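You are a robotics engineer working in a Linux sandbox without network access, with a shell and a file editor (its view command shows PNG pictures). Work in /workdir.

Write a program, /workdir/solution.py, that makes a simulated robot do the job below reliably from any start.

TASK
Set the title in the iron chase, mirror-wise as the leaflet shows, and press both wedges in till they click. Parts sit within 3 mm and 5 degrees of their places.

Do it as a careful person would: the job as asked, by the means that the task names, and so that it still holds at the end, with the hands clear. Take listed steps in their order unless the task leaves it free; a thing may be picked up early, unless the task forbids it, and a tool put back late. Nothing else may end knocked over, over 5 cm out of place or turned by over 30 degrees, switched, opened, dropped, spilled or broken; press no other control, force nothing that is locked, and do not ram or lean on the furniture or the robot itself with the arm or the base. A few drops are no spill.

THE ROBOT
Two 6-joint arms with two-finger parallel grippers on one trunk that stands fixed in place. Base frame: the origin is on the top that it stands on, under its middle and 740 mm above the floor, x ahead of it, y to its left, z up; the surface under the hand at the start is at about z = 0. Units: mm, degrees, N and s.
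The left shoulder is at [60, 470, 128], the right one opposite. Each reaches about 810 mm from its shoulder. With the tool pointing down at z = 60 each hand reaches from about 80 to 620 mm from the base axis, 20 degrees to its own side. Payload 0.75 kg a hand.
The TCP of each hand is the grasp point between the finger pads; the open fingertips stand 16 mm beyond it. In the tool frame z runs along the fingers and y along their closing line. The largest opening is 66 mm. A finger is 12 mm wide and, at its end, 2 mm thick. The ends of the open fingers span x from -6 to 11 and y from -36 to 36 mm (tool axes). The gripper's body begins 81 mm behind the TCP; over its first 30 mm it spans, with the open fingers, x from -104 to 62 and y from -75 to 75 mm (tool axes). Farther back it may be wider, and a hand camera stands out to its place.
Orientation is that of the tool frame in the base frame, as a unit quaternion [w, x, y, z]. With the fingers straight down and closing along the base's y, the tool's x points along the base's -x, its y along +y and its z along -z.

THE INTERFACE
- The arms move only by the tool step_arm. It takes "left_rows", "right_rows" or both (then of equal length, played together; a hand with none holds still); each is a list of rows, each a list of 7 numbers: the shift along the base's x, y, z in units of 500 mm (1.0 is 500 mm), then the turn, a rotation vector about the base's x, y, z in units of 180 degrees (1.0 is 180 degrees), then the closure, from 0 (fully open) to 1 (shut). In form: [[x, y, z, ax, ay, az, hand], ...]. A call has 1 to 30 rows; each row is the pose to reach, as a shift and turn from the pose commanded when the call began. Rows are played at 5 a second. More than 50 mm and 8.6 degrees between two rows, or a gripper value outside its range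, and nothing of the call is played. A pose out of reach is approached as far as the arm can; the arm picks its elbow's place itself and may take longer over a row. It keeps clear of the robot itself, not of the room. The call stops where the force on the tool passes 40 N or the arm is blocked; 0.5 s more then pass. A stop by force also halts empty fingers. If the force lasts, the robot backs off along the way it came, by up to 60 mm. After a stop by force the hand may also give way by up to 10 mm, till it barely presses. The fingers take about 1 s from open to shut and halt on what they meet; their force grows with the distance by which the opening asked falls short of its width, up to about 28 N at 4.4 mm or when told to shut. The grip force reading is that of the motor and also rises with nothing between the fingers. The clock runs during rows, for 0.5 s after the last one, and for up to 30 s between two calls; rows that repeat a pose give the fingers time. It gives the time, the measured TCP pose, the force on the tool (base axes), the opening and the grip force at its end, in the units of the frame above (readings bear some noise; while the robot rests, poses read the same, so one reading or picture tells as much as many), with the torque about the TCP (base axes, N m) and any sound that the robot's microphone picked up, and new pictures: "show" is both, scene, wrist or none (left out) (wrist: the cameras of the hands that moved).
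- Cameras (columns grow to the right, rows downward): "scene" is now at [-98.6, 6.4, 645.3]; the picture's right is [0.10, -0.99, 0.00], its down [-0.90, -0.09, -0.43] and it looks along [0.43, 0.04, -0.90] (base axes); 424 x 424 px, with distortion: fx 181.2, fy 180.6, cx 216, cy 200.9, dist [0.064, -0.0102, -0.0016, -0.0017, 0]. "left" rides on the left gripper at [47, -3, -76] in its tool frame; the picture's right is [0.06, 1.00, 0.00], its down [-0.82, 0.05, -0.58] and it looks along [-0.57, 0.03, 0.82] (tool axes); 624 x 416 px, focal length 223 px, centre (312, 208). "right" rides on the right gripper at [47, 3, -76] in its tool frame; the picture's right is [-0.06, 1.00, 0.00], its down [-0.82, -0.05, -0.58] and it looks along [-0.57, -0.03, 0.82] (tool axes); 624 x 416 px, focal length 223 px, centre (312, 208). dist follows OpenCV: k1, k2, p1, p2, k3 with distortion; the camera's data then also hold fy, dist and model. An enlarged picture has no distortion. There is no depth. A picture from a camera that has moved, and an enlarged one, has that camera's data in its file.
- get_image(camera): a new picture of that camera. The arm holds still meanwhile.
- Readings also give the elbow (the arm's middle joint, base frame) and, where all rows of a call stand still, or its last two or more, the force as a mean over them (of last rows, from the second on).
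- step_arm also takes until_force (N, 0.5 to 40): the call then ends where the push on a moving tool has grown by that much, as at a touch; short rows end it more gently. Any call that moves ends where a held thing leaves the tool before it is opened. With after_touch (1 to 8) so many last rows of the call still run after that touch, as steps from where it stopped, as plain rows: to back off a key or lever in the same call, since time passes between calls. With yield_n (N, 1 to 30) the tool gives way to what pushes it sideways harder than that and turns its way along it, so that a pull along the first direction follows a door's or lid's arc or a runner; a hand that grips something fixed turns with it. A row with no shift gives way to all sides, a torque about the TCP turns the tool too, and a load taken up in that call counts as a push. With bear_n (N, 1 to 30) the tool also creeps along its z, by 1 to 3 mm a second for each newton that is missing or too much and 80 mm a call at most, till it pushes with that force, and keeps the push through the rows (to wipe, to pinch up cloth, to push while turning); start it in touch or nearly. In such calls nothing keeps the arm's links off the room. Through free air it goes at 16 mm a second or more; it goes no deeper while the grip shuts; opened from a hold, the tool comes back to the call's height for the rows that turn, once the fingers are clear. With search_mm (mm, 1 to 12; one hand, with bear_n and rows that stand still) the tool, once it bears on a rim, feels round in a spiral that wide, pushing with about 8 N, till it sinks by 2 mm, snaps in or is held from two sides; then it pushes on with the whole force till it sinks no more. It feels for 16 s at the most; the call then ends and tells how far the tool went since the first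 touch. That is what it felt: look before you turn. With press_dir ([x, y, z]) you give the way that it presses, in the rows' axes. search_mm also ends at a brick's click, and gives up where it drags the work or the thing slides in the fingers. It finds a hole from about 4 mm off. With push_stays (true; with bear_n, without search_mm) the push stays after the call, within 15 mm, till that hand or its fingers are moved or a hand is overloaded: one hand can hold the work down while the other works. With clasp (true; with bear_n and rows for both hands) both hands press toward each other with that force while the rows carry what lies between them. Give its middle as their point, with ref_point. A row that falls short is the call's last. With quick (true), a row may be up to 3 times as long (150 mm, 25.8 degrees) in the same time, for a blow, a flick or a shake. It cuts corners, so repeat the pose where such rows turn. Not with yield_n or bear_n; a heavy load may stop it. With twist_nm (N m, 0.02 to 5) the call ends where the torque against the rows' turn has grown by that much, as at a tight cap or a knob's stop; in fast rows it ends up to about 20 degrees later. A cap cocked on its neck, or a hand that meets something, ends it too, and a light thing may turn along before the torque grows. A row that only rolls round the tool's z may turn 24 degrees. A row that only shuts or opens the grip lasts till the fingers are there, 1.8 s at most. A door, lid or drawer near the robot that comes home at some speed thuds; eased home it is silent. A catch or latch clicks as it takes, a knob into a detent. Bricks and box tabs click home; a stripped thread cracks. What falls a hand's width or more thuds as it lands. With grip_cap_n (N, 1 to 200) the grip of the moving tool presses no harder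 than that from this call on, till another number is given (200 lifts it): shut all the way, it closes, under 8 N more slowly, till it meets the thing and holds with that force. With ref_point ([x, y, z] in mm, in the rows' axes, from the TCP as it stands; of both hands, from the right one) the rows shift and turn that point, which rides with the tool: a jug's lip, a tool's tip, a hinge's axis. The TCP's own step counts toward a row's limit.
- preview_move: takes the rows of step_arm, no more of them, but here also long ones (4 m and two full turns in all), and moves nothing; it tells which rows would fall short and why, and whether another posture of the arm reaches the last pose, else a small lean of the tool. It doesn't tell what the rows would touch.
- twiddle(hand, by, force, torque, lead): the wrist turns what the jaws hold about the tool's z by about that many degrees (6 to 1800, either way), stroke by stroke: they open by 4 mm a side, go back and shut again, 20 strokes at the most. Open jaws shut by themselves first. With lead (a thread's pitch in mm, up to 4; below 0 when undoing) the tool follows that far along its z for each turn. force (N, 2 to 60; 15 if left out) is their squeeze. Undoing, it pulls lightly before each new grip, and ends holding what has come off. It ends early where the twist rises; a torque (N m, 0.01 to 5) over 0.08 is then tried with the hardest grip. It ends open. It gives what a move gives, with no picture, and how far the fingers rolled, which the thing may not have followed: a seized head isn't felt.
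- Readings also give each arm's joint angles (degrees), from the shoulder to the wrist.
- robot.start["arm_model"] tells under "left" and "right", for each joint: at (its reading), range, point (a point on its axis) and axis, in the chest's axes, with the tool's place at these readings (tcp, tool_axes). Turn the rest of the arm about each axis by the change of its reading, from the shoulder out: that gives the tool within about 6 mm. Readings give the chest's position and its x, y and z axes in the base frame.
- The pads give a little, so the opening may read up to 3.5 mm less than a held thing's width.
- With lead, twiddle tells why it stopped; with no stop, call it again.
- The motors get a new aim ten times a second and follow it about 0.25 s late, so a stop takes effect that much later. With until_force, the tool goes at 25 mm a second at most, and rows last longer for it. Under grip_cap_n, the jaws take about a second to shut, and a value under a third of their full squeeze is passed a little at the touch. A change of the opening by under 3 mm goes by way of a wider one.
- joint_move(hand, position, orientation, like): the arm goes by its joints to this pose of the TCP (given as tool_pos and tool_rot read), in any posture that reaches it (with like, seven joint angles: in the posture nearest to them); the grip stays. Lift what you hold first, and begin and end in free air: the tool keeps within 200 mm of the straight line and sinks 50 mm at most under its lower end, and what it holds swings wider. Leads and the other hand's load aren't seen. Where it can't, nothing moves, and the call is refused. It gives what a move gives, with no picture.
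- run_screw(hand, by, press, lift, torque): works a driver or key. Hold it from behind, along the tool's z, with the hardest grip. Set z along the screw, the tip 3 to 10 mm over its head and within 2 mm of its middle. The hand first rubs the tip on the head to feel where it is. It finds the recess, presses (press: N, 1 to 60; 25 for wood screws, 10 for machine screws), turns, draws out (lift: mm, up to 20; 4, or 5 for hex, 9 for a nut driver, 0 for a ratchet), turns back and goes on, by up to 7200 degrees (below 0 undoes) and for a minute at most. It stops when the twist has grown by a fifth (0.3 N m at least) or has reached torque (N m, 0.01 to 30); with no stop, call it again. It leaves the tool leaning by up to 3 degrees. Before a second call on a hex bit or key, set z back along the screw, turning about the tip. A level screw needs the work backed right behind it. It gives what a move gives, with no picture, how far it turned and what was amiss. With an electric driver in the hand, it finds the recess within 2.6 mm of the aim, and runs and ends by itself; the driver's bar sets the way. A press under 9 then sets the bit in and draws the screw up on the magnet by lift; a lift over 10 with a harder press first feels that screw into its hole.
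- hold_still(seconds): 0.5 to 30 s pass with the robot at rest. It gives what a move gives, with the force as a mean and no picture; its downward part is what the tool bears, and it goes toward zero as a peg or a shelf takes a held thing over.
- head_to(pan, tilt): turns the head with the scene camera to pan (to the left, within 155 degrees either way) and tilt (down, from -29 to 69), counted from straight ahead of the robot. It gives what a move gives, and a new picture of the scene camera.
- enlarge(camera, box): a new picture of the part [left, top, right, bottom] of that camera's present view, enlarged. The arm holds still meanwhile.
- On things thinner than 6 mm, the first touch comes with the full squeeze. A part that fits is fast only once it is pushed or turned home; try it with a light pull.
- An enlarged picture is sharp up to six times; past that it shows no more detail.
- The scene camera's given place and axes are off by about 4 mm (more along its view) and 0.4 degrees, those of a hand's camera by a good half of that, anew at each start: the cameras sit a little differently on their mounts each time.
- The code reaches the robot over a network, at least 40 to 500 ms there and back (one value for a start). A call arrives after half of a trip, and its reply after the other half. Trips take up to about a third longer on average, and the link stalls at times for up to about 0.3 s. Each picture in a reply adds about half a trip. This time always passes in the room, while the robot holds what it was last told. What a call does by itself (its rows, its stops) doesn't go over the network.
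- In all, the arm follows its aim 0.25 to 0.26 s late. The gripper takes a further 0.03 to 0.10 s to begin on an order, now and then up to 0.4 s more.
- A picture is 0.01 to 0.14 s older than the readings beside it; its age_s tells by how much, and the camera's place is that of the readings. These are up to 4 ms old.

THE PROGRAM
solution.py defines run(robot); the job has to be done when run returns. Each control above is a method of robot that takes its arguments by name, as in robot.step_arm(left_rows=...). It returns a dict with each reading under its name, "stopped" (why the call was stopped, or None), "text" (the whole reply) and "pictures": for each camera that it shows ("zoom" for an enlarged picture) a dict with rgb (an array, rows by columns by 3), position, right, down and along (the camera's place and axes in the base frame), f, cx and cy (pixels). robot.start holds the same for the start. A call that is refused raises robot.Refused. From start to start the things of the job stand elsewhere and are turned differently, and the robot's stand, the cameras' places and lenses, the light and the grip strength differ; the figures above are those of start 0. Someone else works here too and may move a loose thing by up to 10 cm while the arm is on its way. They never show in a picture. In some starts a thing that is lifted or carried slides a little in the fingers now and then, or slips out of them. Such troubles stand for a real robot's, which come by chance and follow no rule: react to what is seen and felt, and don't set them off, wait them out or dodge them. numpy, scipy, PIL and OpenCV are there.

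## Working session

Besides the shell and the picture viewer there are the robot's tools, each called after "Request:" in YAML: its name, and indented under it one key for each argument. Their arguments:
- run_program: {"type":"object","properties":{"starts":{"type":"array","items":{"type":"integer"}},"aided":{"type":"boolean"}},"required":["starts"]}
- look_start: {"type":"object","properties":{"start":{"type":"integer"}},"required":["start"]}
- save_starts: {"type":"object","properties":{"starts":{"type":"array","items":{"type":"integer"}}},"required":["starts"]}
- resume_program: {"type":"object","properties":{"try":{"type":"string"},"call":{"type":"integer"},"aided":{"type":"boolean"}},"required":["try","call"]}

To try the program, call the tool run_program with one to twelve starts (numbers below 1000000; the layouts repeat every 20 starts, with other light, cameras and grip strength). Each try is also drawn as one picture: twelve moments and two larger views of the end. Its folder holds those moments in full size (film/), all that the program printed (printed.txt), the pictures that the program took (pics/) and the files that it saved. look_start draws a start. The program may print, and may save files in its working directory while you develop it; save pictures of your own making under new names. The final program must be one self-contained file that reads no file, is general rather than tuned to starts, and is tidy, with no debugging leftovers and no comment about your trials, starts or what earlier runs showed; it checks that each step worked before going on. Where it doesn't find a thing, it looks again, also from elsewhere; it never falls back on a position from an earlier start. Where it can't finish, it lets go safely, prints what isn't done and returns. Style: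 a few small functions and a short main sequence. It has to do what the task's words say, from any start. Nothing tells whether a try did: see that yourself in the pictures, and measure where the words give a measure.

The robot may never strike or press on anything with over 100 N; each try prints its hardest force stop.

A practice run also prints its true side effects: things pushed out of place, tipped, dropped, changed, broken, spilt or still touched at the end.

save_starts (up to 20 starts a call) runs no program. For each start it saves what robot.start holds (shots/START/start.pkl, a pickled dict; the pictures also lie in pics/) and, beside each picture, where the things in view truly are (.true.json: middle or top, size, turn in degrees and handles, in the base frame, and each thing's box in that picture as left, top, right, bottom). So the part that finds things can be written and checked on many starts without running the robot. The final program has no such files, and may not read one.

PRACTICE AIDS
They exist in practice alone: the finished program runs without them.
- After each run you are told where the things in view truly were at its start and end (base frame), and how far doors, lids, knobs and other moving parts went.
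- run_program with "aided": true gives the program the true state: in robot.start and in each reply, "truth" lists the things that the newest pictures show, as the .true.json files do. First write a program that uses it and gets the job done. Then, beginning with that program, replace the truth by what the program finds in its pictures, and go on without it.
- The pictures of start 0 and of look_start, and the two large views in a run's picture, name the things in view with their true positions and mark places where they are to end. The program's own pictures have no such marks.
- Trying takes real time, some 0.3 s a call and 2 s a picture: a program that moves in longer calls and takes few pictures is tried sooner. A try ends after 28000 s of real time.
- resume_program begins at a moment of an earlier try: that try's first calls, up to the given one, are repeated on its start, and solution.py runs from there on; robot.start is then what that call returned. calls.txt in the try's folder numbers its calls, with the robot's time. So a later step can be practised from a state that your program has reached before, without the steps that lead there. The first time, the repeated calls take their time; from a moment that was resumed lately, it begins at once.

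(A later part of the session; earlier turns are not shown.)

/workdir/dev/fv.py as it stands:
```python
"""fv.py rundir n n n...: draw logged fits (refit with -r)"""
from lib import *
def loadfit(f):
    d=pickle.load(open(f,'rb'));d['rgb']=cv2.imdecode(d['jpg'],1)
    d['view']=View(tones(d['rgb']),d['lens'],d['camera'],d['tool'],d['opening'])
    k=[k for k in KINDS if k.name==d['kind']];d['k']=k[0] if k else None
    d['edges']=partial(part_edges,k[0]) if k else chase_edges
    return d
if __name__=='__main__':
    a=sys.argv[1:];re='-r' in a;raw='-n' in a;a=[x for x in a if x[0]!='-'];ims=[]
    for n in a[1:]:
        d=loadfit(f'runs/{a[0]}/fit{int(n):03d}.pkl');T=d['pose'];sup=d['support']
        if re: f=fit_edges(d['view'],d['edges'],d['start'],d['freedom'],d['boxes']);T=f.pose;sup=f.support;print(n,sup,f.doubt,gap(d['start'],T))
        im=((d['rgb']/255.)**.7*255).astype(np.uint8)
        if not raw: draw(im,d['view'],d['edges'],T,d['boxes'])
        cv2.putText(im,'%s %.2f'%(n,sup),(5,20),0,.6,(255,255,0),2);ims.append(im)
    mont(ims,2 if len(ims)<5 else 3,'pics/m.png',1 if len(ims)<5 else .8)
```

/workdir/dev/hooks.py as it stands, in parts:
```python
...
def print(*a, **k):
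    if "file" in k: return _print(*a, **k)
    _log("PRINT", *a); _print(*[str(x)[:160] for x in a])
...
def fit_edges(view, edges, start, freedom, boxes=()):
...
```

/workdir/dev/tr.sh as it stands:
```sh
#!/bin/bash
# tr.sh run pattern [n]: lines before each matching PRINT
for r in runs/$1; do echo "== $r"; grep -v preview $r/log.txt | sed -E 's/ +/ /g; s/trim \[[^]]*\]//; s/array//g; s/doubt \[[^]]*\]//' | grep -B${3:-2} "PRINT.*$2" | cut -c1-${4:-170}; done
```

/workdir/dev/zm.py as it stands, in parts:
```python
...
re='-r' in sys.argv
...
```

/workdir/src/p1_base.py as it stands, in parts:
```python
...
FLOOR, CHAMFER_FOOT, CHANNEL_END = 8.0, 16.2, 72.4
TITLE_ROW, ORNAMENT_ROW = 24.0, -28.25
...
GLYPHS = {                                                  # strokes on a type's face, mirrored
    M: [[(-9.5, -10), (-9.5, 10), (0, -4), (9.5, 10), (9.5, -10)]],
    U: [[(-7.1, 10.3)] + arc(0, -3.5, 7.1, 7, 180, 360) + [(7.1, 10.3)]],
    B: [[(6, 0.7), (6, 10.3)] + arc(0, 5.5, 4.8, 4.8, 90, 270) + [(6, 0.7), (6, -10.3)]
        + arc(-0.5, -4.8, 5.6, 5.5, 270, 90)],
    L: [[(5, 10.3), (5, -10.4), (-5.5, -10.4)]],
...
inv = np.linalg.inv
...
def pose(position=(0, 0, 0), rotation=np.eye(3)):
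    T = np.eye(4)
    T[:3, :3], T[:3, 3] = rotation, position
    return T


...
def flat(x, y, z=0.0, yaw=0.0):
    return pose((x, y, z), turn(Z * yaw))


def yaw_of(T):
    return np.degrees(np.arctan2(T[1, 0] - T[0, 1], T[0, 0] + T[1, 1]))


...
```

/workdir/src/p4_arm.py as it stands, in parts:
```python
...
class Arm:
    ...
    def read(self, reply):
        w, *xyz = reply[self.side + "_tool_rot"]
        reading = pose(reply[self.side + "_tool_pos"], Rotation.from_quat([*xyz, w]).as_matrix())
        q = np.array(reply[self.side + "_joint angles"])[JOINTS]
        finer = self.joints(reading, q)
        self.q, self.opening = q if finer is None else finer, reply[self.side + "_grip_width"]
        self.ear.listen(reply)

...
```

Request:
run_program:
  starts: [11,12,13,14,15,16,17,18,19,5,8,10]
  aided: true

```text
start 11: the program ran to its end; ended at 1296 s after 975 calls; force stops 0; side effects: none; picture: runs/024_start11/film.png
truly, at the start (base frame, mm): iron chase middle [307.0, 164.0, 9.0], turned -71.0 degrees; letter m type middle [289.0, -4.0, 12.0], turned 128.0 degrees; letter u type middle [358.0, 322.0, 12.0], turned -148.0 degrees; letter b type middle [203.0, -107.0, 12.0], turned 91.0 degrees; letter l type middle [174.0, 185.0, 12.0], turned 173.0 degrees; letter a type middle [234.0, 308.0, 12.0], turned 164.0 degrees; rosette type middle [309.0, -169.0, 12.0], turned 25.0 degrees; wooden spacer middle [258.0, 360.0, 10.0], turned -177.0 degrees; wooden spacer middle [155.0, -22.0, 10.0], turned -169.0 degrees; red wedge middle [140.0, 67.0, 11.0], turned -131.0 degrees; orange wedge middle [211.0, 30.0, 11.0], turned -15.0 degrees; tool leaflet middle [483.0, -520.0, 148.0], turned -90.0 degrees; iron tool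 stand middle [310.0, -520.0, 17.0], turned -90.0 degrees; white handle middle [335.0, -340.0, 45.0], turned -90.0 degrees; green handle middle [375.0, -275.0, 45.0], turned -90.0 degrees; ferrule middle [225.0, -465.0, 7.0], turned -90.0 degrees
truly, at the end (base frame, mm): iron chase middle [307.0, 164.0, 9.0], turned -71.0 degrees; letter m type middle [311.0, 226.0, 20.0], turned -71.0 degrees; letter u type middle [320.0, 200.0, 20.0], turned -71.0 degrees; letter b type middle [328.0, 177.0, 20.0], turned -71.0 degrees; letter l type middle [334.0, 156.0, 20.0], turned -71.0 degrees; letter a type middle [343.0, 133.0, 20.0], turned -71.0 degrees; rosette type middle [309.0, -169.0, 12.0], turned 25.0 degrees; wooden spacer middle [272.0, 43.0, 10.0], turned -174.0 degrees; wooden spacer middle [155.0, -22.0, 10.0], turned -169.0 degrees; red wedge middle [350.0, 111.0, 19.0], turned -71.0 degrees; orange wedge middle [211.0, 30.0, 11.0], turned -15.0 degrees; yellow handle middle [235.0, -340.0, 45.0], turned -90.0 degrees; white handle middle [335.0, -340.0, 45.0], turned -90.0 degrees; ferrule middle [225.0, -465.0, 7.0], turned -90.0 degrees; ferrule middle [225.0, -410.0, 7.0], turned -90.0 degrees; iron tool stand middle [310.0, -520.0, 17.0], turned -90.0 degrees
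Looking again: the letter A does not go into its channel
Looking again: the spacer does not go into its channel
Looking again: the spacer is not seen in the fingers
Looking again: the spacer does not go into its channel
Looking again: the spacer is not where it was
Looking again: the spacer does not go into its channel
Looking again: the spacer is not where it was
Not done: spacer, rosette, spacer, orange wedge
VERDICT ['spacer', 'rosette', 'spacer', 'orange wedge']

start 12: the program ran to its end; ended at 1287 s after 1420 calls; force stops 0; side effects: none; picture: runs/024_start12/film.png
truly, at the start (base frame, mm): iron chase middle [321.0, -2.0, 9.0], turned -89.0 degrees; letter m type middle [199.0, -91.0, 12.0], turned -94.0 degrees; letter u type middle [492.0, 271.0, 12.0], turned 130.0 degrees; letter b type middle [270.0, -121.0, 12.0], turned -87.0 degrees; letter l type middle [189.0, 131.0, 12.0], turned -44.0 degrees; letter a type middle [364.0, 179.0, 12.0], turned 145.0 degrees; rosette type middle [164.0, -210.0, 12.0], turned -52.0 degrees; wooden spacer middle [252.0, 276.0, 10.0], turned 114.0 degrees; wooden spacer middle [166.0, 19.0, 10.0], turned -82.0 degrees; red wedge middle [276.0, -230.0, 11.0], turned -31.0 degrees; orange wedge middle [352.0, 241.0, 11.0], turned 55.0 degrees; title leaflet middle [469.0, -34.0, 147.0], turned -92.0 degrees; green handle middle [375.0, -325.0, 45.0], turned -90.0 degrees; red handle middle [305.0, -325.0, 45.0], turned -90.0 degrees; blue handle middle [235.0, -325.0, 45.0], turned -90.0 degrees; white handle middle [335.0, -390.0, 45.0], turned -90.0 degrees
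truly, at the end (base frame, mm): iron chase middle [321.0, -1.0, 9.0], turned -89.0 degrees; letter m type middle [344.0, 57.0, 20.0], turned -89.0 degrees; letter u type middle [344.0, 30.0, 20.0], turned -89.0 degrees; letter b type middle [345.0, 6.0, 20.0], turned -89.0 degrees; letter l type middle [345.0, -16.0, 20.0], turned -89.0 degrees; letter a type middle [346.0, -40.0, 20.0], turned -89.0 degrees; rosette type middle [164.0, -210.0, 12.0], turned -52.0 degrees; wooden spacer middle [252.0, 276.0, 10.0], turned 114.0 degrees; wooden spacer middle [166.0, 19.0, 10.0], turned -82.0 degrees; red wedge middle [201.0, -64.0, 11.0], turned 179.0 degrees; orange wedge middle [352.0, 241.0, 11.0], turned 55.0 degrees; yellow handle middle [235.0, -390.0, 45.0], turned -90.0 degrees; white handle middle [335.0, -390.0, 45.0], turned -90.0 degrees; ferrule middle [225.0, -460.0, 7.0], turned -90.0 degrees; blue handle middle [235.0, -325.0, 45.0], turned -90.0 degrees; red handle middle [305.0, -325.0, 45.0], turned -90.0 degrees
Looking again: the letter B does not go into its channel
Looking again: the letter A does not go into its channel
Looking again: the red wedge does not go into its channel
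Looking again: the red wedge does not go into its channel
Looking again: the red wedge does not go into its channel
Looking again: the red wedge does not go into its channel
Looking again: the red wedge does not go into its channel
Looking again: the red wedge does not go into its channel
Not done: red wedge, spacer, rosette, spacer, orange wedge
VERDICT ['red wedge', 'spacer', 'rosette', 'spacer', 'orange wedge']

start 13: the program ran to its end; ended at 413 s after 380 calls; force stops 0; side effects: none; picture: runs/024_start13/film.png
truly, at the start (base frame, mm): iron chase middle [251.0, -78.0, 9.0], turned 91.0 degrees; letter m type middle [313.0, -229.0, 12.0], turned 73.0 degrees; letter u type middle [463.0, 297.0, 12.0], turned 28.0 degrees; letter b type middle [249.0, 86.0, 12.0], turned 96.0 degrees; letter l type middle [139.0, 55.0, 12.0], turned -155.0 degrees; letter a type middle [372.0, 107.0, 12.0], turned 83.0 degrees; rosette type middle [147.0, -120.0, 12.0], turned -11.0 degrees; wooden spacer middle [290.0, 294.0, 10.0], turned -103.0 degrees; wooden spacer middle [352.0, -162.0, 10.0], turned -90.0 degrees; red wedge middle [95.0, -62.0, 11.0], turned 126.0 degrees; orange wedge middle [203.0, 253.0, 11.0], turned 51.0 degrees; title leaflet middle [482.0, 0.0, 147.0], turned -90.0 degrees; green handle middle [375.0, -325.0, 45.0], turned -90.0 degrees; red handle middle [305.0, -325.0, 45.0], turned -90.0 degrees; blue handle middle [235.0, -325.0, 45.0], turned -90.0 degrees; white handle middle [335.0, -390.0, 45.0], turned -90.0 degrees
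truly, at the end (base frame, mm): iron chase middle [251.0, -78.0, 9.0], turned 91.0 degrees; letter m type middle [228.0, -136.0, 20.0], turned 91.0 degrees; letter u type middle [227.0, -109.0, 20.0], turned 91.0 degrees; letter b type middle [226.0, -76.0, 20.0], turned 92.0 degrees; letter l type middle [139.0, 55.0, 12.0], turned -155.0 degrees; letter a type middle [372.0, 107.0, 12.0], turned 83.0 degrees; rosette type middle [147.0, -120.0, 12.0], turned -11.0 degrees; wooden spacer middle [290.0, 294.0, 10.0], turned -103.0 degrees; wooden spacer middle [352.0, -162.0, 10.0], turned -90.0 degrees; red wedge middle [95.0, -62.0, 11.0], turned 126.0 degrees; orange wedge middle [203.0, 253.0, 11.0], turned 51.0 degrees; yellow handle middle [235.0, -390.0, 45.0], turned -90.0 degrees; white handle middle [335.0, -390.0, 45.0], turned -90.0 degrees; red handle middle [305.0, -325.0, 45.0], turned -90.0 degrees; blue handle middle [235.0, -325.0, 45.0], turned -90.0 degrees; ferrule middle [225.0, -460.0, 7.0], turned -90.0 degrees
Looking again: the letter M is not where it was
Looking again: the letter B does not go into its channel
Looking again: the letter B is not seen
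Looking again: the letter B is not seen
Looking again: the letter B is not seen
Looking again: the letter B is not seen
Looking again: the letter B is not seen
Not done: letter B, letter L, letter A, red wedge, spacer, rosette, spacer, orange wedge
VERDICT ['letter B', 'letter L', 'letter A', 'red wedge', 'spacer', 'rosette', 'spacer', 'orange wedge']

start 14: the program ran to its end; ended at 1143 s after 1115 calls; force stops 0; side effects: none; picture: runs/024_start14/film.png
truly, at the start (base frame, mm): iron chase middle [320.0, 7.0, 9.0], turned -100.0 degrees; letter m type middle [286.0, -173.0, 12.0], turned 154.0 degrees; letter u type middle [294.0, 264.0, 12.0], turned -174.0 degrees; letter b type middle [112.0, -154.0, 12.0], turned -147.0 degrees; letter l type middle [244.0, 243.0, 12.0], turned -102.0 degrees; letter a type middle [120.0, 156.0, 12.0], turned -153.0 degrees; rosette type middle [350.0, -278.0, 12.0], turned -33.0 degrees; wooden spacer middle [167.0, 93.0, 10.0], turned -169.0 degrees; wooden spacer middle [113.0, -27.0, 10.0], turned 143.0 degrees; red wedge middle [201.0, -174.0, 11.0], turned -134.0 degrees; orange wedge middle [358.0, 136.0, 11.0], turned -107.0 degrees; title leaflet middle [481.0, -7.0, 147.0], turned -90.0 degrees; red handle middle [305.0, -325.0, 45.0], turned -90.0 degrees; green handle middle [375.0, -325.0, 45.0], turned -90.0 degrees; blue handle middle [235.0, -325.0, 45.0], turned -90.0 degrees; white handle middle [335.0, -390.0, 45.0], turned -90.0 degrees
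truly, at the end (base frame, mm): iron chase middle [320.0, 7.0, 9.0], turned -100.0 degrees; letter m type middle [354.0, 60.0, 20.0], turned -100.0 degrees; letter u type middle [349.0, 33.0, 20.0], turned -100.0 degrees; letter b type middle [345.0, 10.0, 20.0], turned -100.0 degrees; letter l type middle [341.0, -12.0, 20.0], turned -100.0 degrees; letter a type middle [337.0, -36.0, 20.0], turned -100.0 degrees; rosette type middle [350.0, -278.0, 12.0], turned -33.0 degrees; wooden spacer middle [167.0, 93.0, 10.0], turned -169.0 degrees; wooden spacer middle [113.0, -27.0, 10.0], turned 143.0 degrees; red wedge middle [202.0, 4.0, 11.0], turned 179.0 degrees; orange wedge middle [358.0, 136.0, 11.0], turned -107.0 degrees; yellow handle middle [235.0, -390.0, 45.0], turned -90.0 degrees; white handle middle [335.0, -390.0, 45.0], turned -90.0 degrees; red handle middle [305.0, -325.0, 45.0], turned -90.0 degrees; blue handle middle [235.0, -325.0, 45.0], turned -90.0 degrees; ferrule middle [225.0, -460.0, 7.0], turned -90.0 degrees
Looking again: the red wedge does not go into its channel
Looking again: the red wedge does not go into its channel
Looking again: the red wedge does not go into its channel
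Looking again: the red wedge does not go into its channel
Looking again: the red wedge does not go into its channel
Looking again: the red wedge does not go into its channel
Not done: red wedge, spacer, rosette, spacer, orange wedge
VERDICT ['red wedge', 'spacer', 'rosette', 'spacer', 'orange wedge']

start 15: the program ran to its end; ended at 779 s after 731 calls; force stops 0; side effects: none; picture: runs/024_start15/film.png
truly, at the start (base frame, mm): iron chase middle [295.0, 126.0, 9.0], turned -93.0 degrees; letter m type middle [166.0, -230.0, 12.0], turned 77.0 degrees; letter u type middle [333.0, -19.0, 12.0], turned -132.0 degrees; letter b type middle [115.0, 236.0, 12.0], turned 95.0 degrees; letter l type middle [128.0, 102.0, 12.0], turned -135.0 degrees; letter a type middle [276.0, 288.0, 12.0], turned 164.0 degrees; rosette type middle [325.0, -173.0, 12.0], turned -156.0 degrees; wooden spacer middle [338.0, 438.0, 10.0], turned -136.0 degrees; wooden spacer middle [179.0, -8.0, 10.0], turned -21.0 degrees; red wedge middle [299.0, -70.0, 11.0], turned -87.0 degrees; orange wedge middle [382.0, 54.0, 11.0], turned -25.0 degrees; red handle middle [305.0, -225.0, 45.0], turned -90.0 degrees; green handle middle [375.0, -225.0, 45.0], turned -90.0 degrees; blue handle middle [235.0, -225.0, 45.0], turned -90.0 degrees; white handle middle [335.0, -290.0, 45.0], turned -90.0 degrees; title leaflet middle [482.0, 100.0, 147.0], turned -90.0 degrees
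truly, at the end (base frame, mm): iron chase middle [295.0, 126.0, 9.0], turned -93.0 degrees; letter m type middle [322.0, 181.0, 20.0], turned -93.0 degrees; letter u type middle [320.0, 155.0, 20.0], turned -93.0 degrees; letter b type middle [319.0, 130.0, 20.0], turned -94.0 degrees; letter l type middle [317.0, 107.0, 20.0], turned -93.0 degrees; letter a type middle [316.0, 83.0, 20.0], turned -93.0 degrees; rosette type middle [267.0, 136.0, 20.0], turned -3.0 degrees; wooden spacer middle [269.0, 173.0, 18.0], turned 87.0 degrees; wooden spacer middle [162.0, 0.0, 10.0], turned 179.0 degrees; red wedge middle [315.0, 61.0, 19.0], turned -94.0 degrees; iron tool stand middle [310.0, -470.0, 17.0], turned -90.0 degrees; ferrule middle [225.0, -415.0, 7.0], turned -90.0 degrees; ferrule middle [225.0, -470.0, 7.0], turned -90.0 degrees; tool leaflet middle [481.0, -470.0, 147.0], turned -90.0 degrees; ferrule middle [225.0, -360.0, 7.0], turned -90.0 degrees; ferrule middle [225.0, -525.0, 7.0], turned -90.0 degrees
Looking again: the letter B does not go into its channel
Looking again: the letter L is not where it was
Looking again: the spacer is not seen in the fingers
Looking again: the orange wedge is not seen in the fingers
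Looking again: the spacer is not seen
Looking again: the spacer is not seen
Looking again: the spacer is not seen
Looking again: the spacer is not seen
Looking again: the spacer is not seen
Not done: spacer, orange wedge
VERDICT ['spacer', 'orange wedge']

start 16: the program ran to its end; ended at 256 s after 171 calls; force stops 0; side effects: type u is still touched; picture: runs/024_start16/film.png
truly, at the start (base frame, mm): iron chase middle [247.0, -13.0, 9.0], turned 75.0 degrees; letter m type middle [62.0, -90.0, 12.0], turned 90.0 degrees; letter u type middle [121.0, 341.0, 12.0], turned -178.0 degrees; letter b type middle [86.0, 46.0, 12.0], turned -92.0 degrees; letter l type middle [155.0, 221.0, 12.0], turned 133.0 degrees; letter a type middle [267.0, 368.0, 12.0], turned 132.0 degrees; rosette type middle [15.0, -180.0, 12.0], turned 112.0 degrees; wooden spacer middle [300.0, 226.0, 10.0], turned 27.0 degrees; wooden spacer middle [209.0, -217.0, 10.0], turned -143.0 degrees; red wedge middle [259.0, -159.0, 11.0], turned 74.0 degrees; orange wedge middle [221.0, 244.0, 11.0], turned 67.0 degrees; title leaflet middle [425.0, 43.0, 147.0], turned -90.0 degrees; red handle middle [255.0, -275.0, 45.0], turned -90.0 degrees; green handle middle [325.0, -275.0, 45.0], turned -90.0 degrees; blue handle middle [185.0, -275.0, 45.0], turned -90.0 degrees; white handle middle [285.0, -340.0, 45.0], turned -90.0 degrees
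truly, at the end (base frame, mm): iron chase middle [247.0, -13.0, 9.0], turned 75.0 degrees; letter m type middle [210.0, -57.0, 20.0], turned 75.0 degrees; letter u type middle [121.0, -18.0, 57.0], turned 143.0 degrees; letter b type middle [86.0, 46.0, 12.0], turned -92.0 degrees; letter a type middle [267.0, 368.0, 12.0], turned 132.0 degrees; rosette type middle [15.0, -180.0, 12.0], turned 112.0 degrees; wooden spacer middle [300.0, 226.0, 10.0], turned 27.0 degrees; wooden spacer middle [209.0, -217.0, 10.0], turned -143.0 degrees; red wedge middle [259.0, -159.0, 11.0], turned 74.0 degrees; orange wedge middle [221.0, 244.0, 11.0], turned 67.0 degrees; tool leaflet middle [431.0, -520.0, 147.0], turned -90.0 degrees; white handle middle [285.0, -340.0, 45.0], turned -90.0 degrees; iron tool stand middle [260.0, -520.0, 17.0], turned -90.0 degrees; yellow handle middle [185.0, -340.0, 45.0], turned -90.0 degrees; ferrule middle [175.0, -465.0, 7.0], turned -90.0 degrees; blue handle middle [185.0, -275.0, 45.0], turned -90.0 degrees
Looking again: the left arm can't go there
Looking again: the left arm can't go there
Looking again: the left arm can't go there
Looking again: no clear way for the left arm
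Looking again: no clear way for the left arm
Looking again: no clear way for the left arm
nd(arm, bench)
    ~~~~~~~~~~^^^^^^^^^^^^
  File "solution.py", line 1142, in clear_hand
    put_down(arm, bench, next(spots))
    ~~~~~~~~^^^^^^^^^^^^^^^^^^^^^^^^^
  File "solution.py", line 1026, in put_down
    travel(arm, bench, shifted(spot, Z * HOVER) @ inv(arm.load.pose))
    ~~~~~~^^^^^^^^^^^^^^^^^^^^^^^^^^^^^^^^^^^^^^^^^^^^^^^^^^^^^^^^^^^
  File "solution.py", line 848, in travel
    raise Trouble(f"no clear way for the {arm.side} arm")
<run_path>.Trouble: no clear way for the left arm

VERDICT ['letter M', 'letter U', 'letter B', 'letter L unseen', 'letter A', 'red wedge', 'spacer', 'rosette', 'spacer', 'orange wedge']

start 17: the program ran to its end; ended at 1312 s after 1223 calls; force stops 0; side effects: none; picture: runs/024_start17/film.png
truly, at the start (base frame, mm): iron chase middle [286.0, -25.0, 9.0], turned -84.0 degrees; letter m type middle [215.0, -219.0, 12.0], turned -12.0 degrees; letter u type middle [187.0, -75.0, 12.0], turned -118.0 degrees; letter b type middle [140.0, -201.0, 12.0], turned -153.0 degrees; letter l type middle [78.0, 259.0, 12.0], turned 161.0 degrees; letter a type middle [306.0, 151.0, 12.0], turned -114.0 degrees; rosette type middle [99.0, -305.0, 12.0], turned 114.0 degrees; wooden spacer middle [218.0, 181.0, 10.0], turned -179.0 degrees; wooden spacer middle [336.0, -212.0, 10.0], turned 34.0 degrees; red wedge middle [211.0, -169.0, 11.0], turned 102.0 degrees; orange wedge middle [128.0, 31.0, 11.0], turned 126.0 degrees; title leaflet middle [459.0, 44.0, 147.0], turned -83.0 degrees; green handle middle [375.0, -325.0, 45.0], turned -90.0 degrees; red handle middle [305.0, -325.0, 45.0], turned -90.0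 degrees; blue handle middle [235.0, -325.0, 45.0], turned -90.0 degrees; white handle middle [335.0, -390.0, 45.0], turned -90.0 degrees
truly, at the end (base frame, mm): iron chase middle [286.0, -25.0, 9.0], turned -84.0 degrees; letter m type middle [304.0, 35.0, 20.0], turned -84.0 degrees; letter u type middle [307.0, 8.0, 20.0], turned -84.0 degrees; letter b type middle [309.0, -16.0, 20.0], turned -84.0 degrees; letter l type middle [311.0, -38.0, 20.0], turned -84.0 degrees; letter a type middle [313.0, -62.0, 20.0], turned -84.0 degrees; rosette type middle [99.0, -305.0, 12.0], turned 114.0 degrees; wooden spacer middle [218.0, 181.0, 10.0], turned -179.0 degrees; wooden spacer middle [336.0, -212.0, 10.0], turned 34.0 degrees; red wedge middle [173.0, -20.0, 11.0], turned -1.0 degrees; orange wedge middle [128.0, 31.0, 11.0], turned 126.0 degrees; yellow handle middle [235.0, -390.0, 45.0], turned -90.0 degrees; white handle middle [335.0, -390.0, 45.0], turned -90.0 degrees; red handle middle [305.0, -325.0, 45.0], turned -90.0 degrees; blue handle middle [235.0, -325.0, 45.0], turned -90.0 degrees; ferrule middle [225.0, -460.0, 7.0], turned -90.0 degrees
Looking again: the letter B does not go into its channel
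Looking again: the red wedge does not go into its channel
Looking again: the red wedge does not go into its channel
Looking again: the red wedge does not go into its channel
Looking again: the red wedge does not go into its channel
Looking again: the red wedge does not go into its channel
Looking again: the red wedge does not go into its channel
Not done: red wedge, spacer, rosette, spacer, orange wedge
VERDICT ['red wedge', 'spacer', 'rosette', 'spacer', 'orange wedge']

start 18: the program ran to its end; ended at 1813 s after 1854 calls; force stops 0; side effects: none; picture: runs/024_start18/film.png
truly, at the start (base frame, mm): iron chase middle [241.0, -23.0, 9.0], turned -2.0 degrees; letter m type middle [347.0, -121.0, 12.0], turned -114.0 degrees; letter u type middle [402.0, 334.0, 12.0], turned -163.0 degrees; letter b type middle [68.0, -128.0, 12.0], turned 73.0 degrees; letter l type middle [467.0, 265.0, 12.0], turned -92.0 degrees; letter a type middle [159.0, 265.0, 12.0], turned 171.0 degrees; rosette type middle [251.0, -177.0, 12.0], turned 72.0 degrees; wooden spacer middle [159.0, 179.0, 10.0], turned 64.0 degrees; wooden spacer middle [211.0, -221.0, 10.0], turned -179.0 degrees; red wedge middle [281.0, 87.0, 11.0], turned 7.0 degrees; orange wedge middle [252.0, 292.0, 11.0], turned -132.0 degrees; title leaflet middle [470.0, 5.0, 147.0], turned -89.0 degrees; red handle middle [305.0, -325.0, 45.0], turned -90.0 degrees; blue handle middle [235.0, -325.0, 45.0], turned -90.0 degrees; green handle middle [375.0, -325.0, 45.0], turned -90.0 degrees; yellow handle middle [235.0, -390.0, 45.0], turned -90.0 degrees
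truly, at the end (base frame, mm): iron chase middle [241.0, -23.0, 9.0], turned -1.0 degrees; letter m type middle [184.0, 2.0, 20.0], turned -1.0 degrees; letter u type middle [211.0, 1.0, 20.0], turned -1.0 degrees; letter b type middle [235.0, 2.0, 20.0], turned -1.0 degrees; letter l type middle [257.0, 1.0, 20.0], turned -1.0 degrees; letter a type middle [282.0, 0.0, 20.0], turned -1.0 degrees; rosette type middle [231.0, -51.0, 20.0], turned -1.0 degrees; wooden spacer middle [269.0, -52.0, 18.0], turned -2.0 degrees; wooden spacer middle [194.0, -49.0, 18.0], turned 179.0 degrees; red wedge middle [305.0, -1.0, 19.0], turned -1.0 degrees; orange wedge middle [304.0, -53.0, 19.0], turned -1.0 degrees; yellow handle middle [235.0, -390.0, 45.0], turned -90.0 degrees; white handle middle [335.0, -390.0, 45.0], turned -90.0 degrees; red handle middle [305.0, -325.0, 45.0], turned -90.0 degrees; blue handle middle [235.0, -325.0, 45.0], turned -90.0 degrees; ferrule middle [225.0, -460.0, 7.0], turned -90.0 degrees
Looking again: the letter U does not go into its channel
Looking again: the letter L is not seen in the fingers
Looking again: the left arm was stopped
Looking again: the letter L does not go into its channel
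Looking again: the letter A does not go into its channel
Looking again: the letter A does not go into its channel
Looking again: the left arm was stopped
Looking again: the red wedge does not go into its channel
Looking again: the red wedge does not go into its channel
Looking again: the red wedge does not go into its channel
Looking again: the red wedge does not go into its channel
The title is set, and both wedges have clicked.
VERDICT ok, worst 1.8 mm

start 19: the program ran to its end; ended at 1785 s after 1712 calls; force stops 0; side effects: none; picture: runs/024_start19/film.png
truly, at the start (base frame, mm): iron chase middle [333.0, 90.0, 9.0], turned -89.0 degrees; letter m type middle [197.0, 100.0, 12.0], turned -127.0 degrees; letter u type middle [92.0, 261.0, 12.0], turned -6.0 degrees; letter b type middle [307.0, -93.0, 12.0], turned 56.0 degrees; letter l type middle [239.0, 224.0, 12.0], turned 156.0 degrees; letter a type middle [143.0, 206.0, 12.0], turned 171.0 degrees; rosette type middle [475.0, -180.0, 12.0], turned 95.0 degrees; wooden spacer middle [312.0, 386.0, 10.0], turned -162.0 degrees; wooden spacer middle [153.0, -66.0, 10.0], turned -145.0 degrees; red wedge middle [354.0, -148.0, 11.0], turned -122.0 degrees; orange wedge middle [312.0, 245.0, 11.0], turned -100.0 degrees; title leaflet middle [482.0, 100.0, 147.0], turned -90.0 degrees; red handle middle [305.0, -225.0, 45.0], turned -90.0 degrees; blue handle middle [235.0, -225.0, 45.0], turned -90.0 degrees; green handle middle [375.0, -225.0, 45.0], turned -90.0 degrees; yellow handle middle [235.0, -290.0, 45.0], turned -90.0 degrees
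truly, at the end (base frame, mm): iron chase middle [333.0, 90.0, 9.0], turned -89.0 degrees; letter m type middle [357.0, 147.0, 20.0], turned -89.0 degrees; letter u type middle [357.0, 120.0, 20.0], turned -89.0 degrees; letter b type middle [357.0, 96.0, 20.0], turned -89.0 degrees; letter l type middle [357.0, 74.0, 20.0], turned -89.0 degrees; letter a type middle [358.0, 48.0, 20.0], turned -89.0 degrees; rosette type middle [305.0, 98.0, 20.0], turned 1.0 degrees; wooden spacer middle [304.0, 135.0, 18.0], turned 91.0 degrees; wooden spacer middle [305.0, 61.0, 18.0], turned 91.0 degrees; red wedge middle [358.0, 26.0, 19.0], turned 91.0 degrees; orange wedge middle [204.0, -4.0, 11.0], turned 1.0 degrees; iron tool stand middle [310.0, -470.0, 17.0], turned -90.0 degrees; ferrule middle [225.0, -470.0, 7.0], turned -90.0 degrees; ferrule middle [225.0, -415.0, 7.0], turned -90.0 degrees; tool leaflet middle [485.0, -473.0, 147.0], turned -91.0 degrees; ferrule middle [225.0, -525.0, 7.0], turned -90.0 degrees
Looking again: the left arm was stopped
Looking again: the letter A does not go into its channel
Looking again: the left arm was stopped
Looking again: the red wedge is not where it was
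Looking again: the red wedge is not where it was
Looking again: the red wedge is not where it was
Looking again: the rosette is not seen in the fingers
Looking again: the orange wedge does not go into its channel
Looking again: the orange wedge does not go into its channel
Looking again: the orange wedge does not go into its channel
Looking again: the orange wedge does not go into its channel
Looking again: the orange wedge does not go into its channel
Looking again: the orange wedge does not go into its channel
Not done: orange wedge
VERDICT ['orange wedge']

start 5: the program ran to its end; ended at 1090 s after 1193 calls; force stops 0; side effects: none; picture: runs/024_start5/film.png
truly, at the start (base frame, mm): iron chase middle [308.0, -10.0, 9.0], turned -90.0 degrees; letter m type middle [288.0, -251.0, 12.0], turned -78.0 degrees; letter u type middle [349.0, 189.0, 12.0], turned 176.0 degrees; letter b type middle [185.0, -241.0, 12.0], turned -99.0 degrees; letter l type middle [335.0, 341.0, 12.0], turned 15.0 degrees; letter a type middle [260.0, 142.0, 12.0], turned -71.0 degrees; rosette type middle [280.0, -173.0, 12.0], turned -24.0 degrees; wooden spacer middle [251.0, 302.0, 10.0], turned -17.0 degrees; wooden spacer middle [130.0, -96.0, 10.0], turned -51.0 degrees; red wedge middle [351.0, -158.0, 11.0], turned -43.0 degrees; orange wedge middle [219.0, -27.0, 11.0], turned -60.0 degrees; title leaflet middle [482.0, 0.0, 147.0], turned -90.0 degrees; red handle middle [305.0, -325.0, 45.0], turned -90.0 degrees; green handle middle [375.0, -325.0, 45.0], turned -90.0 degrees; blue handle middle [235.0, -325.0, 45.0], turned -90.0 degrees; white handle middle [335.0, -390.0, 45.0], turned -90.0 degrees
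truly, at the end (base frame, mm): iron chase middle [308.0, -10.0, 9.0], turned -90.0 degrees; letter m type middle [332.0, 48.0, 20.0], turned -90.0 degrees; letter u type middle [332.0, 21.0, 20.0], turned -90.0 degrees; letter b type middle [332.0, -3.0, 20.0], turned -90.0 degrees; letter l type middle [332.0, -25.0, 20.0], turned -90.0 degrees; letter a type middle [332.0, -49.0, 20.0], turned -90.0 degrees; rosette type middle [280.0, -173.0, 12.0], turned -24.0 degrees; wooden spacer middle [251.0, 302.0, 10.0], turned -17.0 degrees; wooden spacer middle [130.0, -96.0, 10.0], turned -51.0 degrees; red wedge middle [164.0, 17.0, 11.0], turned 179.0 degrees; orange wedge middle [219.0, -27.0, 11.0], turned -60.0 degrees; yellow handle middle [235.0, -390.0, 45.0], turned -90.0 degrees; white handle middle [335.0, -390.0, 45.0], turned -90.0 degrees; red handle middle [305.0, -325.0, 45.0], turned -90.0 degrees; blue handle middle [235.0, -325.0, 45.0], turned -90.0 degrees; ferrule middle [225.0, -460.0, 7.0], turned -90.0 degrees
Looking again: the letter U is not where it was
Looking again: the red wedge does not go into its channel
Looking again: the red wedge does not go into its channel
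Looking again: the red wedge does not go into its channel
Looking again: the red wedge does not go into its channel
Looking again: the red wedge does not go into its channel
Looking again: the red wedge does not go into its channel
Not done: red wedge, spacer, rosette, spacer, orange wedge
VERDICT ['red wedge', 'spacer', 'rosette', 'spacer', 'orange wedge']

start 8: the program ran to its end; ended at 2018 s after 1999 calls; force stops 0; side effects: none; picture: runs/024_start8/film.png
truly, at the start (base frame, mm): iron chase middle [121.0, 118.0, 9.0], turned 98.0 degrees; letter m type middle [356.0, 7.0, 12.0], turned 147.0 degrees; letter u type middle [210.0, -14.0, 12.0], turned -105.0 degrees; letter b type middle [380.0, 197.0, 12.0], turned 62.0 degrees; letter l type middle [361.0, 317.0, 12.0], turned -41.0 degrees; letter a type middle [258.0, 351.0, 12.0], turned -38.0 degrees; rosette type middle [101.0, -155.0, 12.0], turned 21.0 degrees; wooden spacer middle [377.0, 126.0, 10.0], turned -147.0 degrees; wooden spacer middle [270.0, 103.0, 10.0], turned 24.0 degrees; red wedge middle [310.0, -40.0, 11.0], turned -100.0 degrees; orange wedge middle [242.0, 177.0, 11.0], turned -136.0 degrees; title leaflet middle [487.0, 92.0, 147.0], turned -90.0 degrees; red handle middle [305.0, -225.0, 45.0], turned -90.0 degrees; blue handle middle [235.0, -225.0, 45.0], turned -90.0 degrees; green handle middle [375.0, -225.0, 45.0], turned -90.0 degrees; white handle middle [335.0, -290.0, 45.0], turned -90.0 degrees
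truly, at the end (base frame, mm): iron chase middle [121.0, 118.0, 9.0], turned 98.0 degrees; letter m type middle [105.0, 58.0, 20.0], turned 98.0 degrees; letter u type middle [101.0, 84.0, 20.0], turned 98.0 degrees; letter b type middle [98.0, 108.0, 20.0], turned 98.0 degrees; letter l type middle [95.0, 130.0, 20.0], turned 98.0 degrees; letter a type middle [92.0, 154.0, 20.0], turned 98.0 degrees; rosette type middle [101.0, -155.0, 12.0], turned 21.0 degrees; wooden spacer middle [377.0, 126.0, 10.0], turned -147.0 degrees; wooden spacer middle [270.0, 103.0, 10.0], turned 24.0 degrees; red wedge middle [200.0, -19.0, 11.0], turned 179.0 degrees; orange wedge middle [242.0, 177.0, 11.0], turned -136.0 degrees; iron tool stand middle [310.0, -470.0, 17.0], turned -90.0 degrees; tool leaflet middle [481.0, -470.0, 147.0], turned -90.0 degrees; ferrule middle [225.0, -415.0, 7.0], turned -90.0 degrees; ferrule middle [225.0, -470.0, 7.0], turned -90.0 degrees; ferrule middle [225.0, -360.0, 7.0], turned -90.0 degrees
Looking again: the letter U does not go into its channel
Looking again: the letter U does not go into its channel
Looking again: the letter U does not go into its channel
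Looking again: the letter B does not go into its channel
Looking again: the letter B does not go into its channel
Looking again: the letter L does not go into its channel
Looking again: the red wedge does not go into its channel
Looking again: the red wedge does not go into its channel
Looking again: the red wedge does not go into its channel
Looking again: the red wedge does not go into its channel
Looking again: the red wedge does not go into its channel
Looking again: the red wedge does not go into its channel
Not done: red wedge, spacer, rosette, spacer, orange wedge
VERDICT ['red wedge', 'spacer', 'rosette', 'spacer', 'orange wedge']

start 10: the program ran to its end; ended at 1290 s after 1303 calls; force stops 0; side effects: none; picture: runs/024_start10/film.png
truly, at the start (base frame, mm): iron chase middle [228.0, 22.0, 9.0], turned -172.0 degrees; letter m type middle [90.0, 82.0, 12.0], turned -105.0 degrees; letter u type middle [264.0, 134.0, 12.0], turned -162.0 degrees; letter b type middle [203.0, 163.0, 12.0], turned -180.0 degrees; letter l type middle [121.0, 230.0, 12.0], turned 103.0 degrees; letter a type middle [103.0, -141.0, 12.0], turned -19.0 degrees; rosette type middle [204.0, -132.0, 12.0], turned 157.0 degrees; wooden spacer middle [159.0, 341.0, 10.0], turned 164.0 degrees; wooden spacer middle [288.0, -189.0, 10.0], turned 81.0 degrees; red wedge middle [118.0, -217.0, 11.0], turned -121.0 degrees; orange wedge middle [241.0, 196.0, 11.0], turned -12.0 degrees; title leaflet middle [416.0, 28.0, 147.0], turned -94.0 degrees; green handle middle [325.0, -275.0, 45.0], turned -90.0 degrees; red handle middle [255.0, -275.0, 45.0], turned -90.0 degrees; blue handle middle [185.0, -275.0, 45.0], turned -90.0 degrees; white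 handle middle [285.0, -340.0, 45.0], turned -90.0 degrees
truly, at the end (base frame, mm): iron chase middle [228.0, 22.0, 9.0], turned -172.0 degrees; letter m type middle [288.0, 6.0, 20.0], turned -172.0 degrees; letter u type middle [261.0, 3.0, 20.0], turned -172.0 degrees; letter b type middle [238.0, -1.0, 20.0], turned -172.0 degrees; letter l type middle [216.0, -3.0, 20.0], turned -172.0 degrees; letter a type middle [192.0, -7.0, 20.0], turned -172.0 degrees; rosette type middle [233.0, 52.0, 20.0], turned -82.0 degrees; wooden spacer middle [197.0, 46.0, 18.0], turned -172.0 degrees; wooden spacer middle [270.0, 57.0, 18.0], turned 8.0 degrees; red wedge middle [169.0, -10.0, 19.0], turned 8.0 degrees; orange wedge middle [162.0, 41.0, 19.0], turned 8.0 degrees; tool leaflet middle [431.0, -520.0, 147.0], turned -90.0 degrees; white handle middle [285.0, -340.0, 45.0], turned -90.0 degrees; iron tool stand middle [260.0, -520.0, 17.0], turned -90.0 degrees; yellow handle middle [185.0, -340.0, 45.0], turned -90.0 degrees; ferrule middle [175.0, -410.0, 7.0], turned -90.0 degrees
Looking again: the chase is not where it was
Looking again: the letter U does not go into its channel
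Looking again: the letter U does not go into its channel
Looking again: the letter L does not go into its channel
Looking again: the orange wedge does not go into its channel
Looking again: the orange wedge does not go into its channel
The title is set, and both wedges have clicked.
VERDICT ok, worst 2.2 mm
```

```bash
cd /workdir
python3 - <<'E'
import glob,re,numpy as np
from collections import defaultdict
R=defaultdict(list)
for f in sorted(glob.glob('runs/024*/log.txt')):
    L=open(f).read().split('\n')
    for i,l in enumerate(L):
        if 'IS_SEATED' in l:
            k=re.search(r"'(.*?)'",l)[1];ok='True' in l;t=re.search(r'true \[(.*?)\]',l);t=np.array(t[1].split(),float) if t else np.full(3,np.nan)
            m=re.search(r'fit (\d+) .*sup ([\d.]+) doubt \[(.*?)\] chg \[(.*?)\]',L[i-1])
            R[k].append((ok,abs(t[2])<1.7,float(m[2]),f[14:-8]+':'+m[1],np.array(m[4].split(),float)))
for k,a in R.items():
    print(k,len(a),'ok&seated',sum(x[0] and x[1] for x in a),'false alarm',sum(not x[0] and x[1] for x in a),'(low sup',sum(not x[0] and x[1] and x[2]<.5 for x in a),') missed',[x[3] for x in a if x[0] and not x[1]],'caught',[x[3] for x in a if not x[0] and not x[1]][:8],' FA:',[x[3] for x in a if not x[0] and x[1]][::9])
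E
cat dev/zm.py
```

```text
letter M 18 ok&seated 12 false alarm 6 (low sup 0 ) missed [] caught []  FA: ['10:9']
letter U 37 ok&seated 11 false alarm 26 (low sup 0 ) missed [] caught []  FA: ['10:30', '13:29', '8:46']
letter B 39 ok&seated 10 false alarm 29 (low sup 0 ) missed [] caught []  FA: ['11:33', '13:56', '17:45', '8:158']
letter L 22 ok&seated 9 false alarm 13 (low sup 0 ) missed [] caught []  FA: ['10:104', '8:183']
letter A 37 ok&seated 9 false alarm 28 (low sup 0 ) missed [] caught []  FA: ['11:69', '18:111', '18:174', '8:236']
red wedge 141 ok&seated 5 false alarm 136 (low sup 0 ) missed [] caught []  FA: ['10:150', '12:174', '12:236', '14:72', '14:134', '14:200', '17:116', '17:178', '17:240', '18:255', '5:77', '5:139', '5:205', '8:285', '8:348', '8:410']
spacer 22 ok&seated 8 false alarm 14 (low sup 0 ) missed [] caught []  FA: ['11:115', '11:186']
rosette 4 ok&seated 4 false alarm 0 (low sup 0 ) missed [] caught []  FA: []
orange wedge 35 ok&seated 2 false alarm 33 (low sup 19 ) missed [] caught []  FA: ['10:192', '10:254', '19:191', '19:266']
"""zm.py rundir n...: zoom on the fitted thing, raw and with overlay"""
from fv import *
ims=[]
re='-r' in sys.argv
for n in [a for a in sys.argv[2:] if a!='-r']:
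    st,k=n.split(':');d=loadfit(f'runs/{sys.argv[1]}_start{st}/fit{int(k):03d}.pkl');v=d['view'];T=d['pose']
    if re: f=fit_edges(v,d['edges'],d['start'],d['freedom'],d['boxes']);T=f.pose;d['support']=f.support
    size=d['k'].size if d['k'] else CHASE
    uv=v.project(moved(T,corners(size)));c=(uv.min(0)+uv.max(0))/2;r=min(int(np.ptp(uv,axis=0).max()/2+15),260);c=c if d['k'] else np.array([312,208.]);s=400/(2*r)
    im=((d['rgb']/255.)**.7*255).astype(np.uint8)
    z=cv2.warpAffine(im,np.array([[s,0,200-s*c[0]],[0,s,200-s*c[1]]]),(400,400),flags=cv2.INTER_CUBIC)
    e=d['edges'](moved(inv(T),v.eye));P=moved(T,e[:,:3])
    for u in v.project(P)[v.sees(P,d['boxes'])][::2]: cv2.circle(z,tuple(np.int32(((u-c)*s+200)*16)),14,(0,255,255),-1,cv2.LINE_AA,4)
    cv2.putText(z,'%s %.2f'%(n,d['support']),(5,20),0,.6,(255,255,0),2);ims.append(z)
mont(ims,4,'pics/m.png',.8)
```

```bash
cd /workdir; python3 dev/zm.py 024 10:9 10:30 13:56 11:69 12:174 11:115 10:192 8:183; for p in 10:9 10:30 13:56 11:69 12:174 11:115 10:192 8:183; do grep " fit ${p#*:} " runs/024_start${p%:*}/log.txt | sed -E 's/ +/ /g'; done
```

```text
 61.6 fit 9 letter M held sup 0.96 doubt [0.4 0.3 0.7] chg [ 0.8 -0.2 0.6 -0.6 1.8 -1. ]
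 180.2 fit 30 letter U held sup 1.00 doubt [0.3 0.2 0.5] chg [-1.5 -0.5 1.9 -1.1 3.1 0.5]
 314.1 fit 56 letter B held sup 0.96 doubt [0.3 0.2 0.5] chg [-0.2 2. 6.6 -3.7 -0.9 0.1]
 403.4 fit 69 letter A held sup 1.00 doubt [0.3 0.3 0.6] chg [ 0.3 -0.7 5.7 -0.7 0.1 0. ]
 825.5 fit 174 red wedge held sup 1.00 doubt [0.4 0.2 0.6] chg [ 0.1 -0.7 4.2 0.6 -0.5 -0. ]
 676.8 fit 115 spacer held sup 1.00 doubt [0.2 0.3 0.5] chg [-0.3 0.7 2.4 2.9 0.7 -0. ]
 937.8 fit 192 orange wedge held sup 1.00 doubt [0.4 0.2 0.7] chg [-0.9 -0.3 4.5 -0.2 0.3 0.6]
 925.9 fit 183 letter L held sup 0.94 doubt [0.2 0.2 0.7] chg [-0.5 0.4 6.1 0.7 -1. 0.2]
```

View /workdir/pics/m.png

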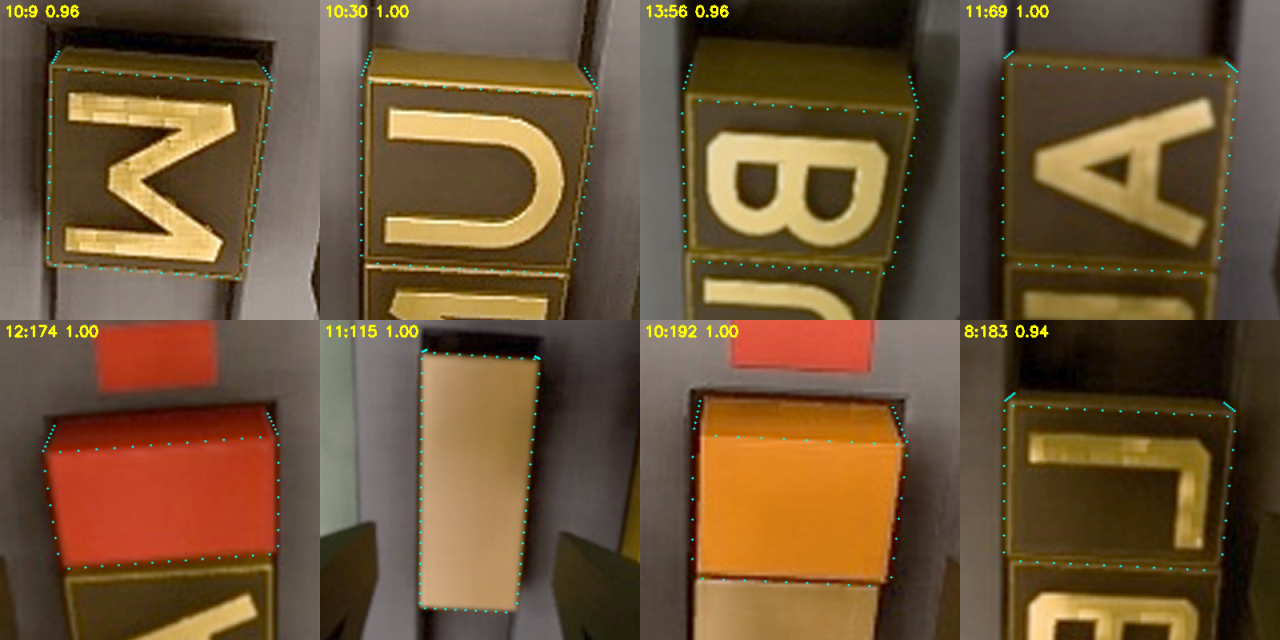

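```bash
cd /workdir; cat > dev/s1.py <<'E'
"""seat fits: offsets in the chase frame"""
from fv import *
import re
from collections import defaultdict
R=defaultdict(list)
for f in sorted(glob.glob('runs/024*/log.txt')):
    L=open(f).read().split('\n');seen=Counter()
    for i,l in enumerate(L):
        if 'IS_SEATED' in l:
            n=int(re.search(r'fit (\d+)',L[i-1])[1]);k=re.search(r"'(.*?)'",l)[1];seen[k]+=1
            if seen[k]>5: continue
            d=loadfit(f[:-7]+'fit%03d.pkl'%n);C=d['boxes'][0][0]@pose(-Z*9);T=d['pose'];sup=d['support']
            if '-r' in sys.argv:
                st=inv(C)@d['start'];st=C@flat(st[0,3],TITLE_ROW if st[1,3]>0 else ORNAMENT_ROW,FLOOR+d['k'].size[2]/2,90*round(yaw_of(st)/90))
                fr=(np.diag([2, 0.7, 3, 5, 7, 2]).reshape(6, 2, 3) @ C[:3, :3].T).reshape(6,6)
                r=fit_edges(d['view'],d['edges'],st,fr,d['boxes']);T=r.pose;sup=r.support
            P=inv(C)@T;zz=P[:3,2];t=np.array(re.search(r'true \[(.*?)\]',l)[1].split(),float)
            R['type' if d['k'] in GLYPHS else k].append((P[2,3]-FLOOR-d['k'].size[2]/2,*np.degrees(zz[:2]),sup,f[14:-8]+':%d'%n))
for k,a in R.items():
    b=np.array([x[:4] for x in a]);print(k,len(a),'z',np.percentile(b[:,0],[0,10,50,90,100]),'pitch',np.percentile(b[:,1],[0,10,50,90,100]),'roll',np.percentile(b[:,2],[0,10,50,90,100]),'sup',b[:,3].min().round(2),[x[4] for x in a if max(map(abs,x[1:3]))>6 or x[3]<.6][:12])
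E
python3 dev/s1.py; python3 dev/s1.py -r
```

```text
type 133 z [-1.6   2.    5.34  7.77  8.86] pitch [-5.36 -2.75  0.68  3.95  7.78] roll [-3.39 -1.73  0.08  1.32  3.93] sup 0.54 ['10:122', '11:33', '11:39', '11:45', '15:49', '19:37', '19:55']
red wedge 35 z [2.01 3.98 5.83 6.58 7.02] pitch [-2.72 -1.91  0.27  1.14  1.66] roll [-2.16 -1.3  -0.31  0.27  0.85] sup 0.59 ['15:87']
spacer 15 z [2.07 3.   3.92 4.31 4.64] pitch [-3.02 -1.24  2.07  2.76  2.91] roll [-0.64 -0.37 -0.03  0.74  1.22] sup 1.0 []
orange wedge 13 z [3.03 3.81 6.46 7.21 7.23] pitch [-2.7  -2.16 -0.6   0.19  0.44] roll [-0.55 -0.27  0.1   0.36  0.69] sup 0.35 ['10:220', '15:141', '18:353', '19:151', '19:157', '19:163', '19:169', '19:179']
type 133 z [-2.64 -0.54  3.27  7.72  9.86] pitch [-6.01 -3.65 -0.4   4.19  9.58] roll [-3.47 -1.68  0.4   2.64  7.1 ] sup 0.52 ['10:104', '11:33', '11:39', '11:45', '12:37', '12:49', '12:99', '15:49', '17:45', '5:47', '8:183', '8:195']
red wedge 35 z [1.53 3.81 6.36 6.89 7.17] pitch [-2.95 -2.17  0.83  2.3   2.52] roll [-3.1  -2.2  -1.09  1.15  2.43] sup 0.63 []
spacer 15 z [2.05 3.13 3.67 4.83 4.9 ] pitch [-4.22 -2.5   2.16  3.66  3.92] roll [-1.9  -1.24  0.24  1.12  1.32] sup 1.0 []
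orange wedge 13 z [3.36 4.03 6.75 7.57 7.7 ] pitch [-0.91 -0.8   5.07  5.84  6.28] roll [-1.63 -1.47  0.18  0.47  0.78] sup 0.54 ['18:347', '18:353', '19:157']
```

```bash
cd /workdir; dev/tr.sh '024_start*' "\(not where\|not seen in\)" 1 135 | grep -v "^--" | cut -c1-135
```

```text
== runs/024_start10
 99.8 fit 20 chase sup 0.54  chg [-1.3 -1. -3.7 0. 0.6 0.3]
 99.8 PRINT Looking again: the chase is not where it was
== runs/024_start11
 830.5 fit 139 spacer held sup 0.53  chg [ 0.2 0. 0. 0. -1.2 0.1]
 830.5 PRINT Looking again: the spacer is not seen in the fingers
1063.4 fit 171 spacer sup 0.53  chg [-1.1 -0.6 8.1 -0.6 -0.5 0.1]
1063.4 PRINT Looking again: the spacer is not where it was
1284.5 fit 201 spacer sup 0.02  chg [ 0.1 -0. 0. -0. -0. -0. ]
1284.5 PRINT Looking again: the spacer is not where it was
== runs/024_start12
== runs/024_start13
 35.0 fit 1 letter M sup 0.14  chg [16.7 17.3 9.5 3.4 -3.4 0.3]
 35.0 PRINT Looking again: the letter M is not where it was
== runs/024_start14
== runs/024_start15
 326.6 fit 60 letter L sup 0.03  chg [0. 0. 0. 0. 0. 0.]
 326.6 PRINT Looking again: the letter L is not where it was
 567.0 fit 110 spacer held sup 0.53  chg [ 0.1 0.3 0.1 -0.3 -1. -0. ]
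 567.0 PRINT Looking again: the spacer is not seen in the fingers
 709.2 fit 144 orange wedge held sup 0.53  chg [-0.1 -0.8 0.3 0.9 -0.1 -0. ]
 709.2 PRINT Looking again: the orange wedge is not seen in the fingers
== runs/024_start16
== runs/024_start17
== runs/024_start18
 354.2 fit 65 letter L held sup 0.25  chg [ 0.8 0. 0.3 0. -0.4 0. ]
 354.2 PRINT Looking again: the letter L is not seen in the fingers
== runs/024_start19
 498.5 fit 87 red wedge sup 0.07  chg [-7.1 -4.9 4.4 -1.1 1.6 5.1]
 498.5 PRINT Looking again: the red wedge is not where it was
 530.0 fit 88 red wedge sup 0.07  chg [ 2.2 -9.5 1.5 -1.4 0.5 9.1]
 530.0 PRINT Looking again: the red wedge is not where it was
 561.7 fit 89 red wedge sup 0.11  chg [-2.6 -7.1 2.2 -1.2 1.1 5.4]
 561.7 PRINT Looking again: the red wedge is not where it was
 738.2 fit 117 rosette held sup 0.25  chg [-0.7 -0.1 0.2 0.2 -0.6 0. ]
 738.2 PRINT Looking again: the rosette is not seen in the fingers
== runs/024_start5
 127.5 fit 20 letter U sup 0.03  chg [0. 0. 0. 0. 0. 0.]
 127.5 PRINT Looking again: the letter U is not where it was
== runs/024_start8
```

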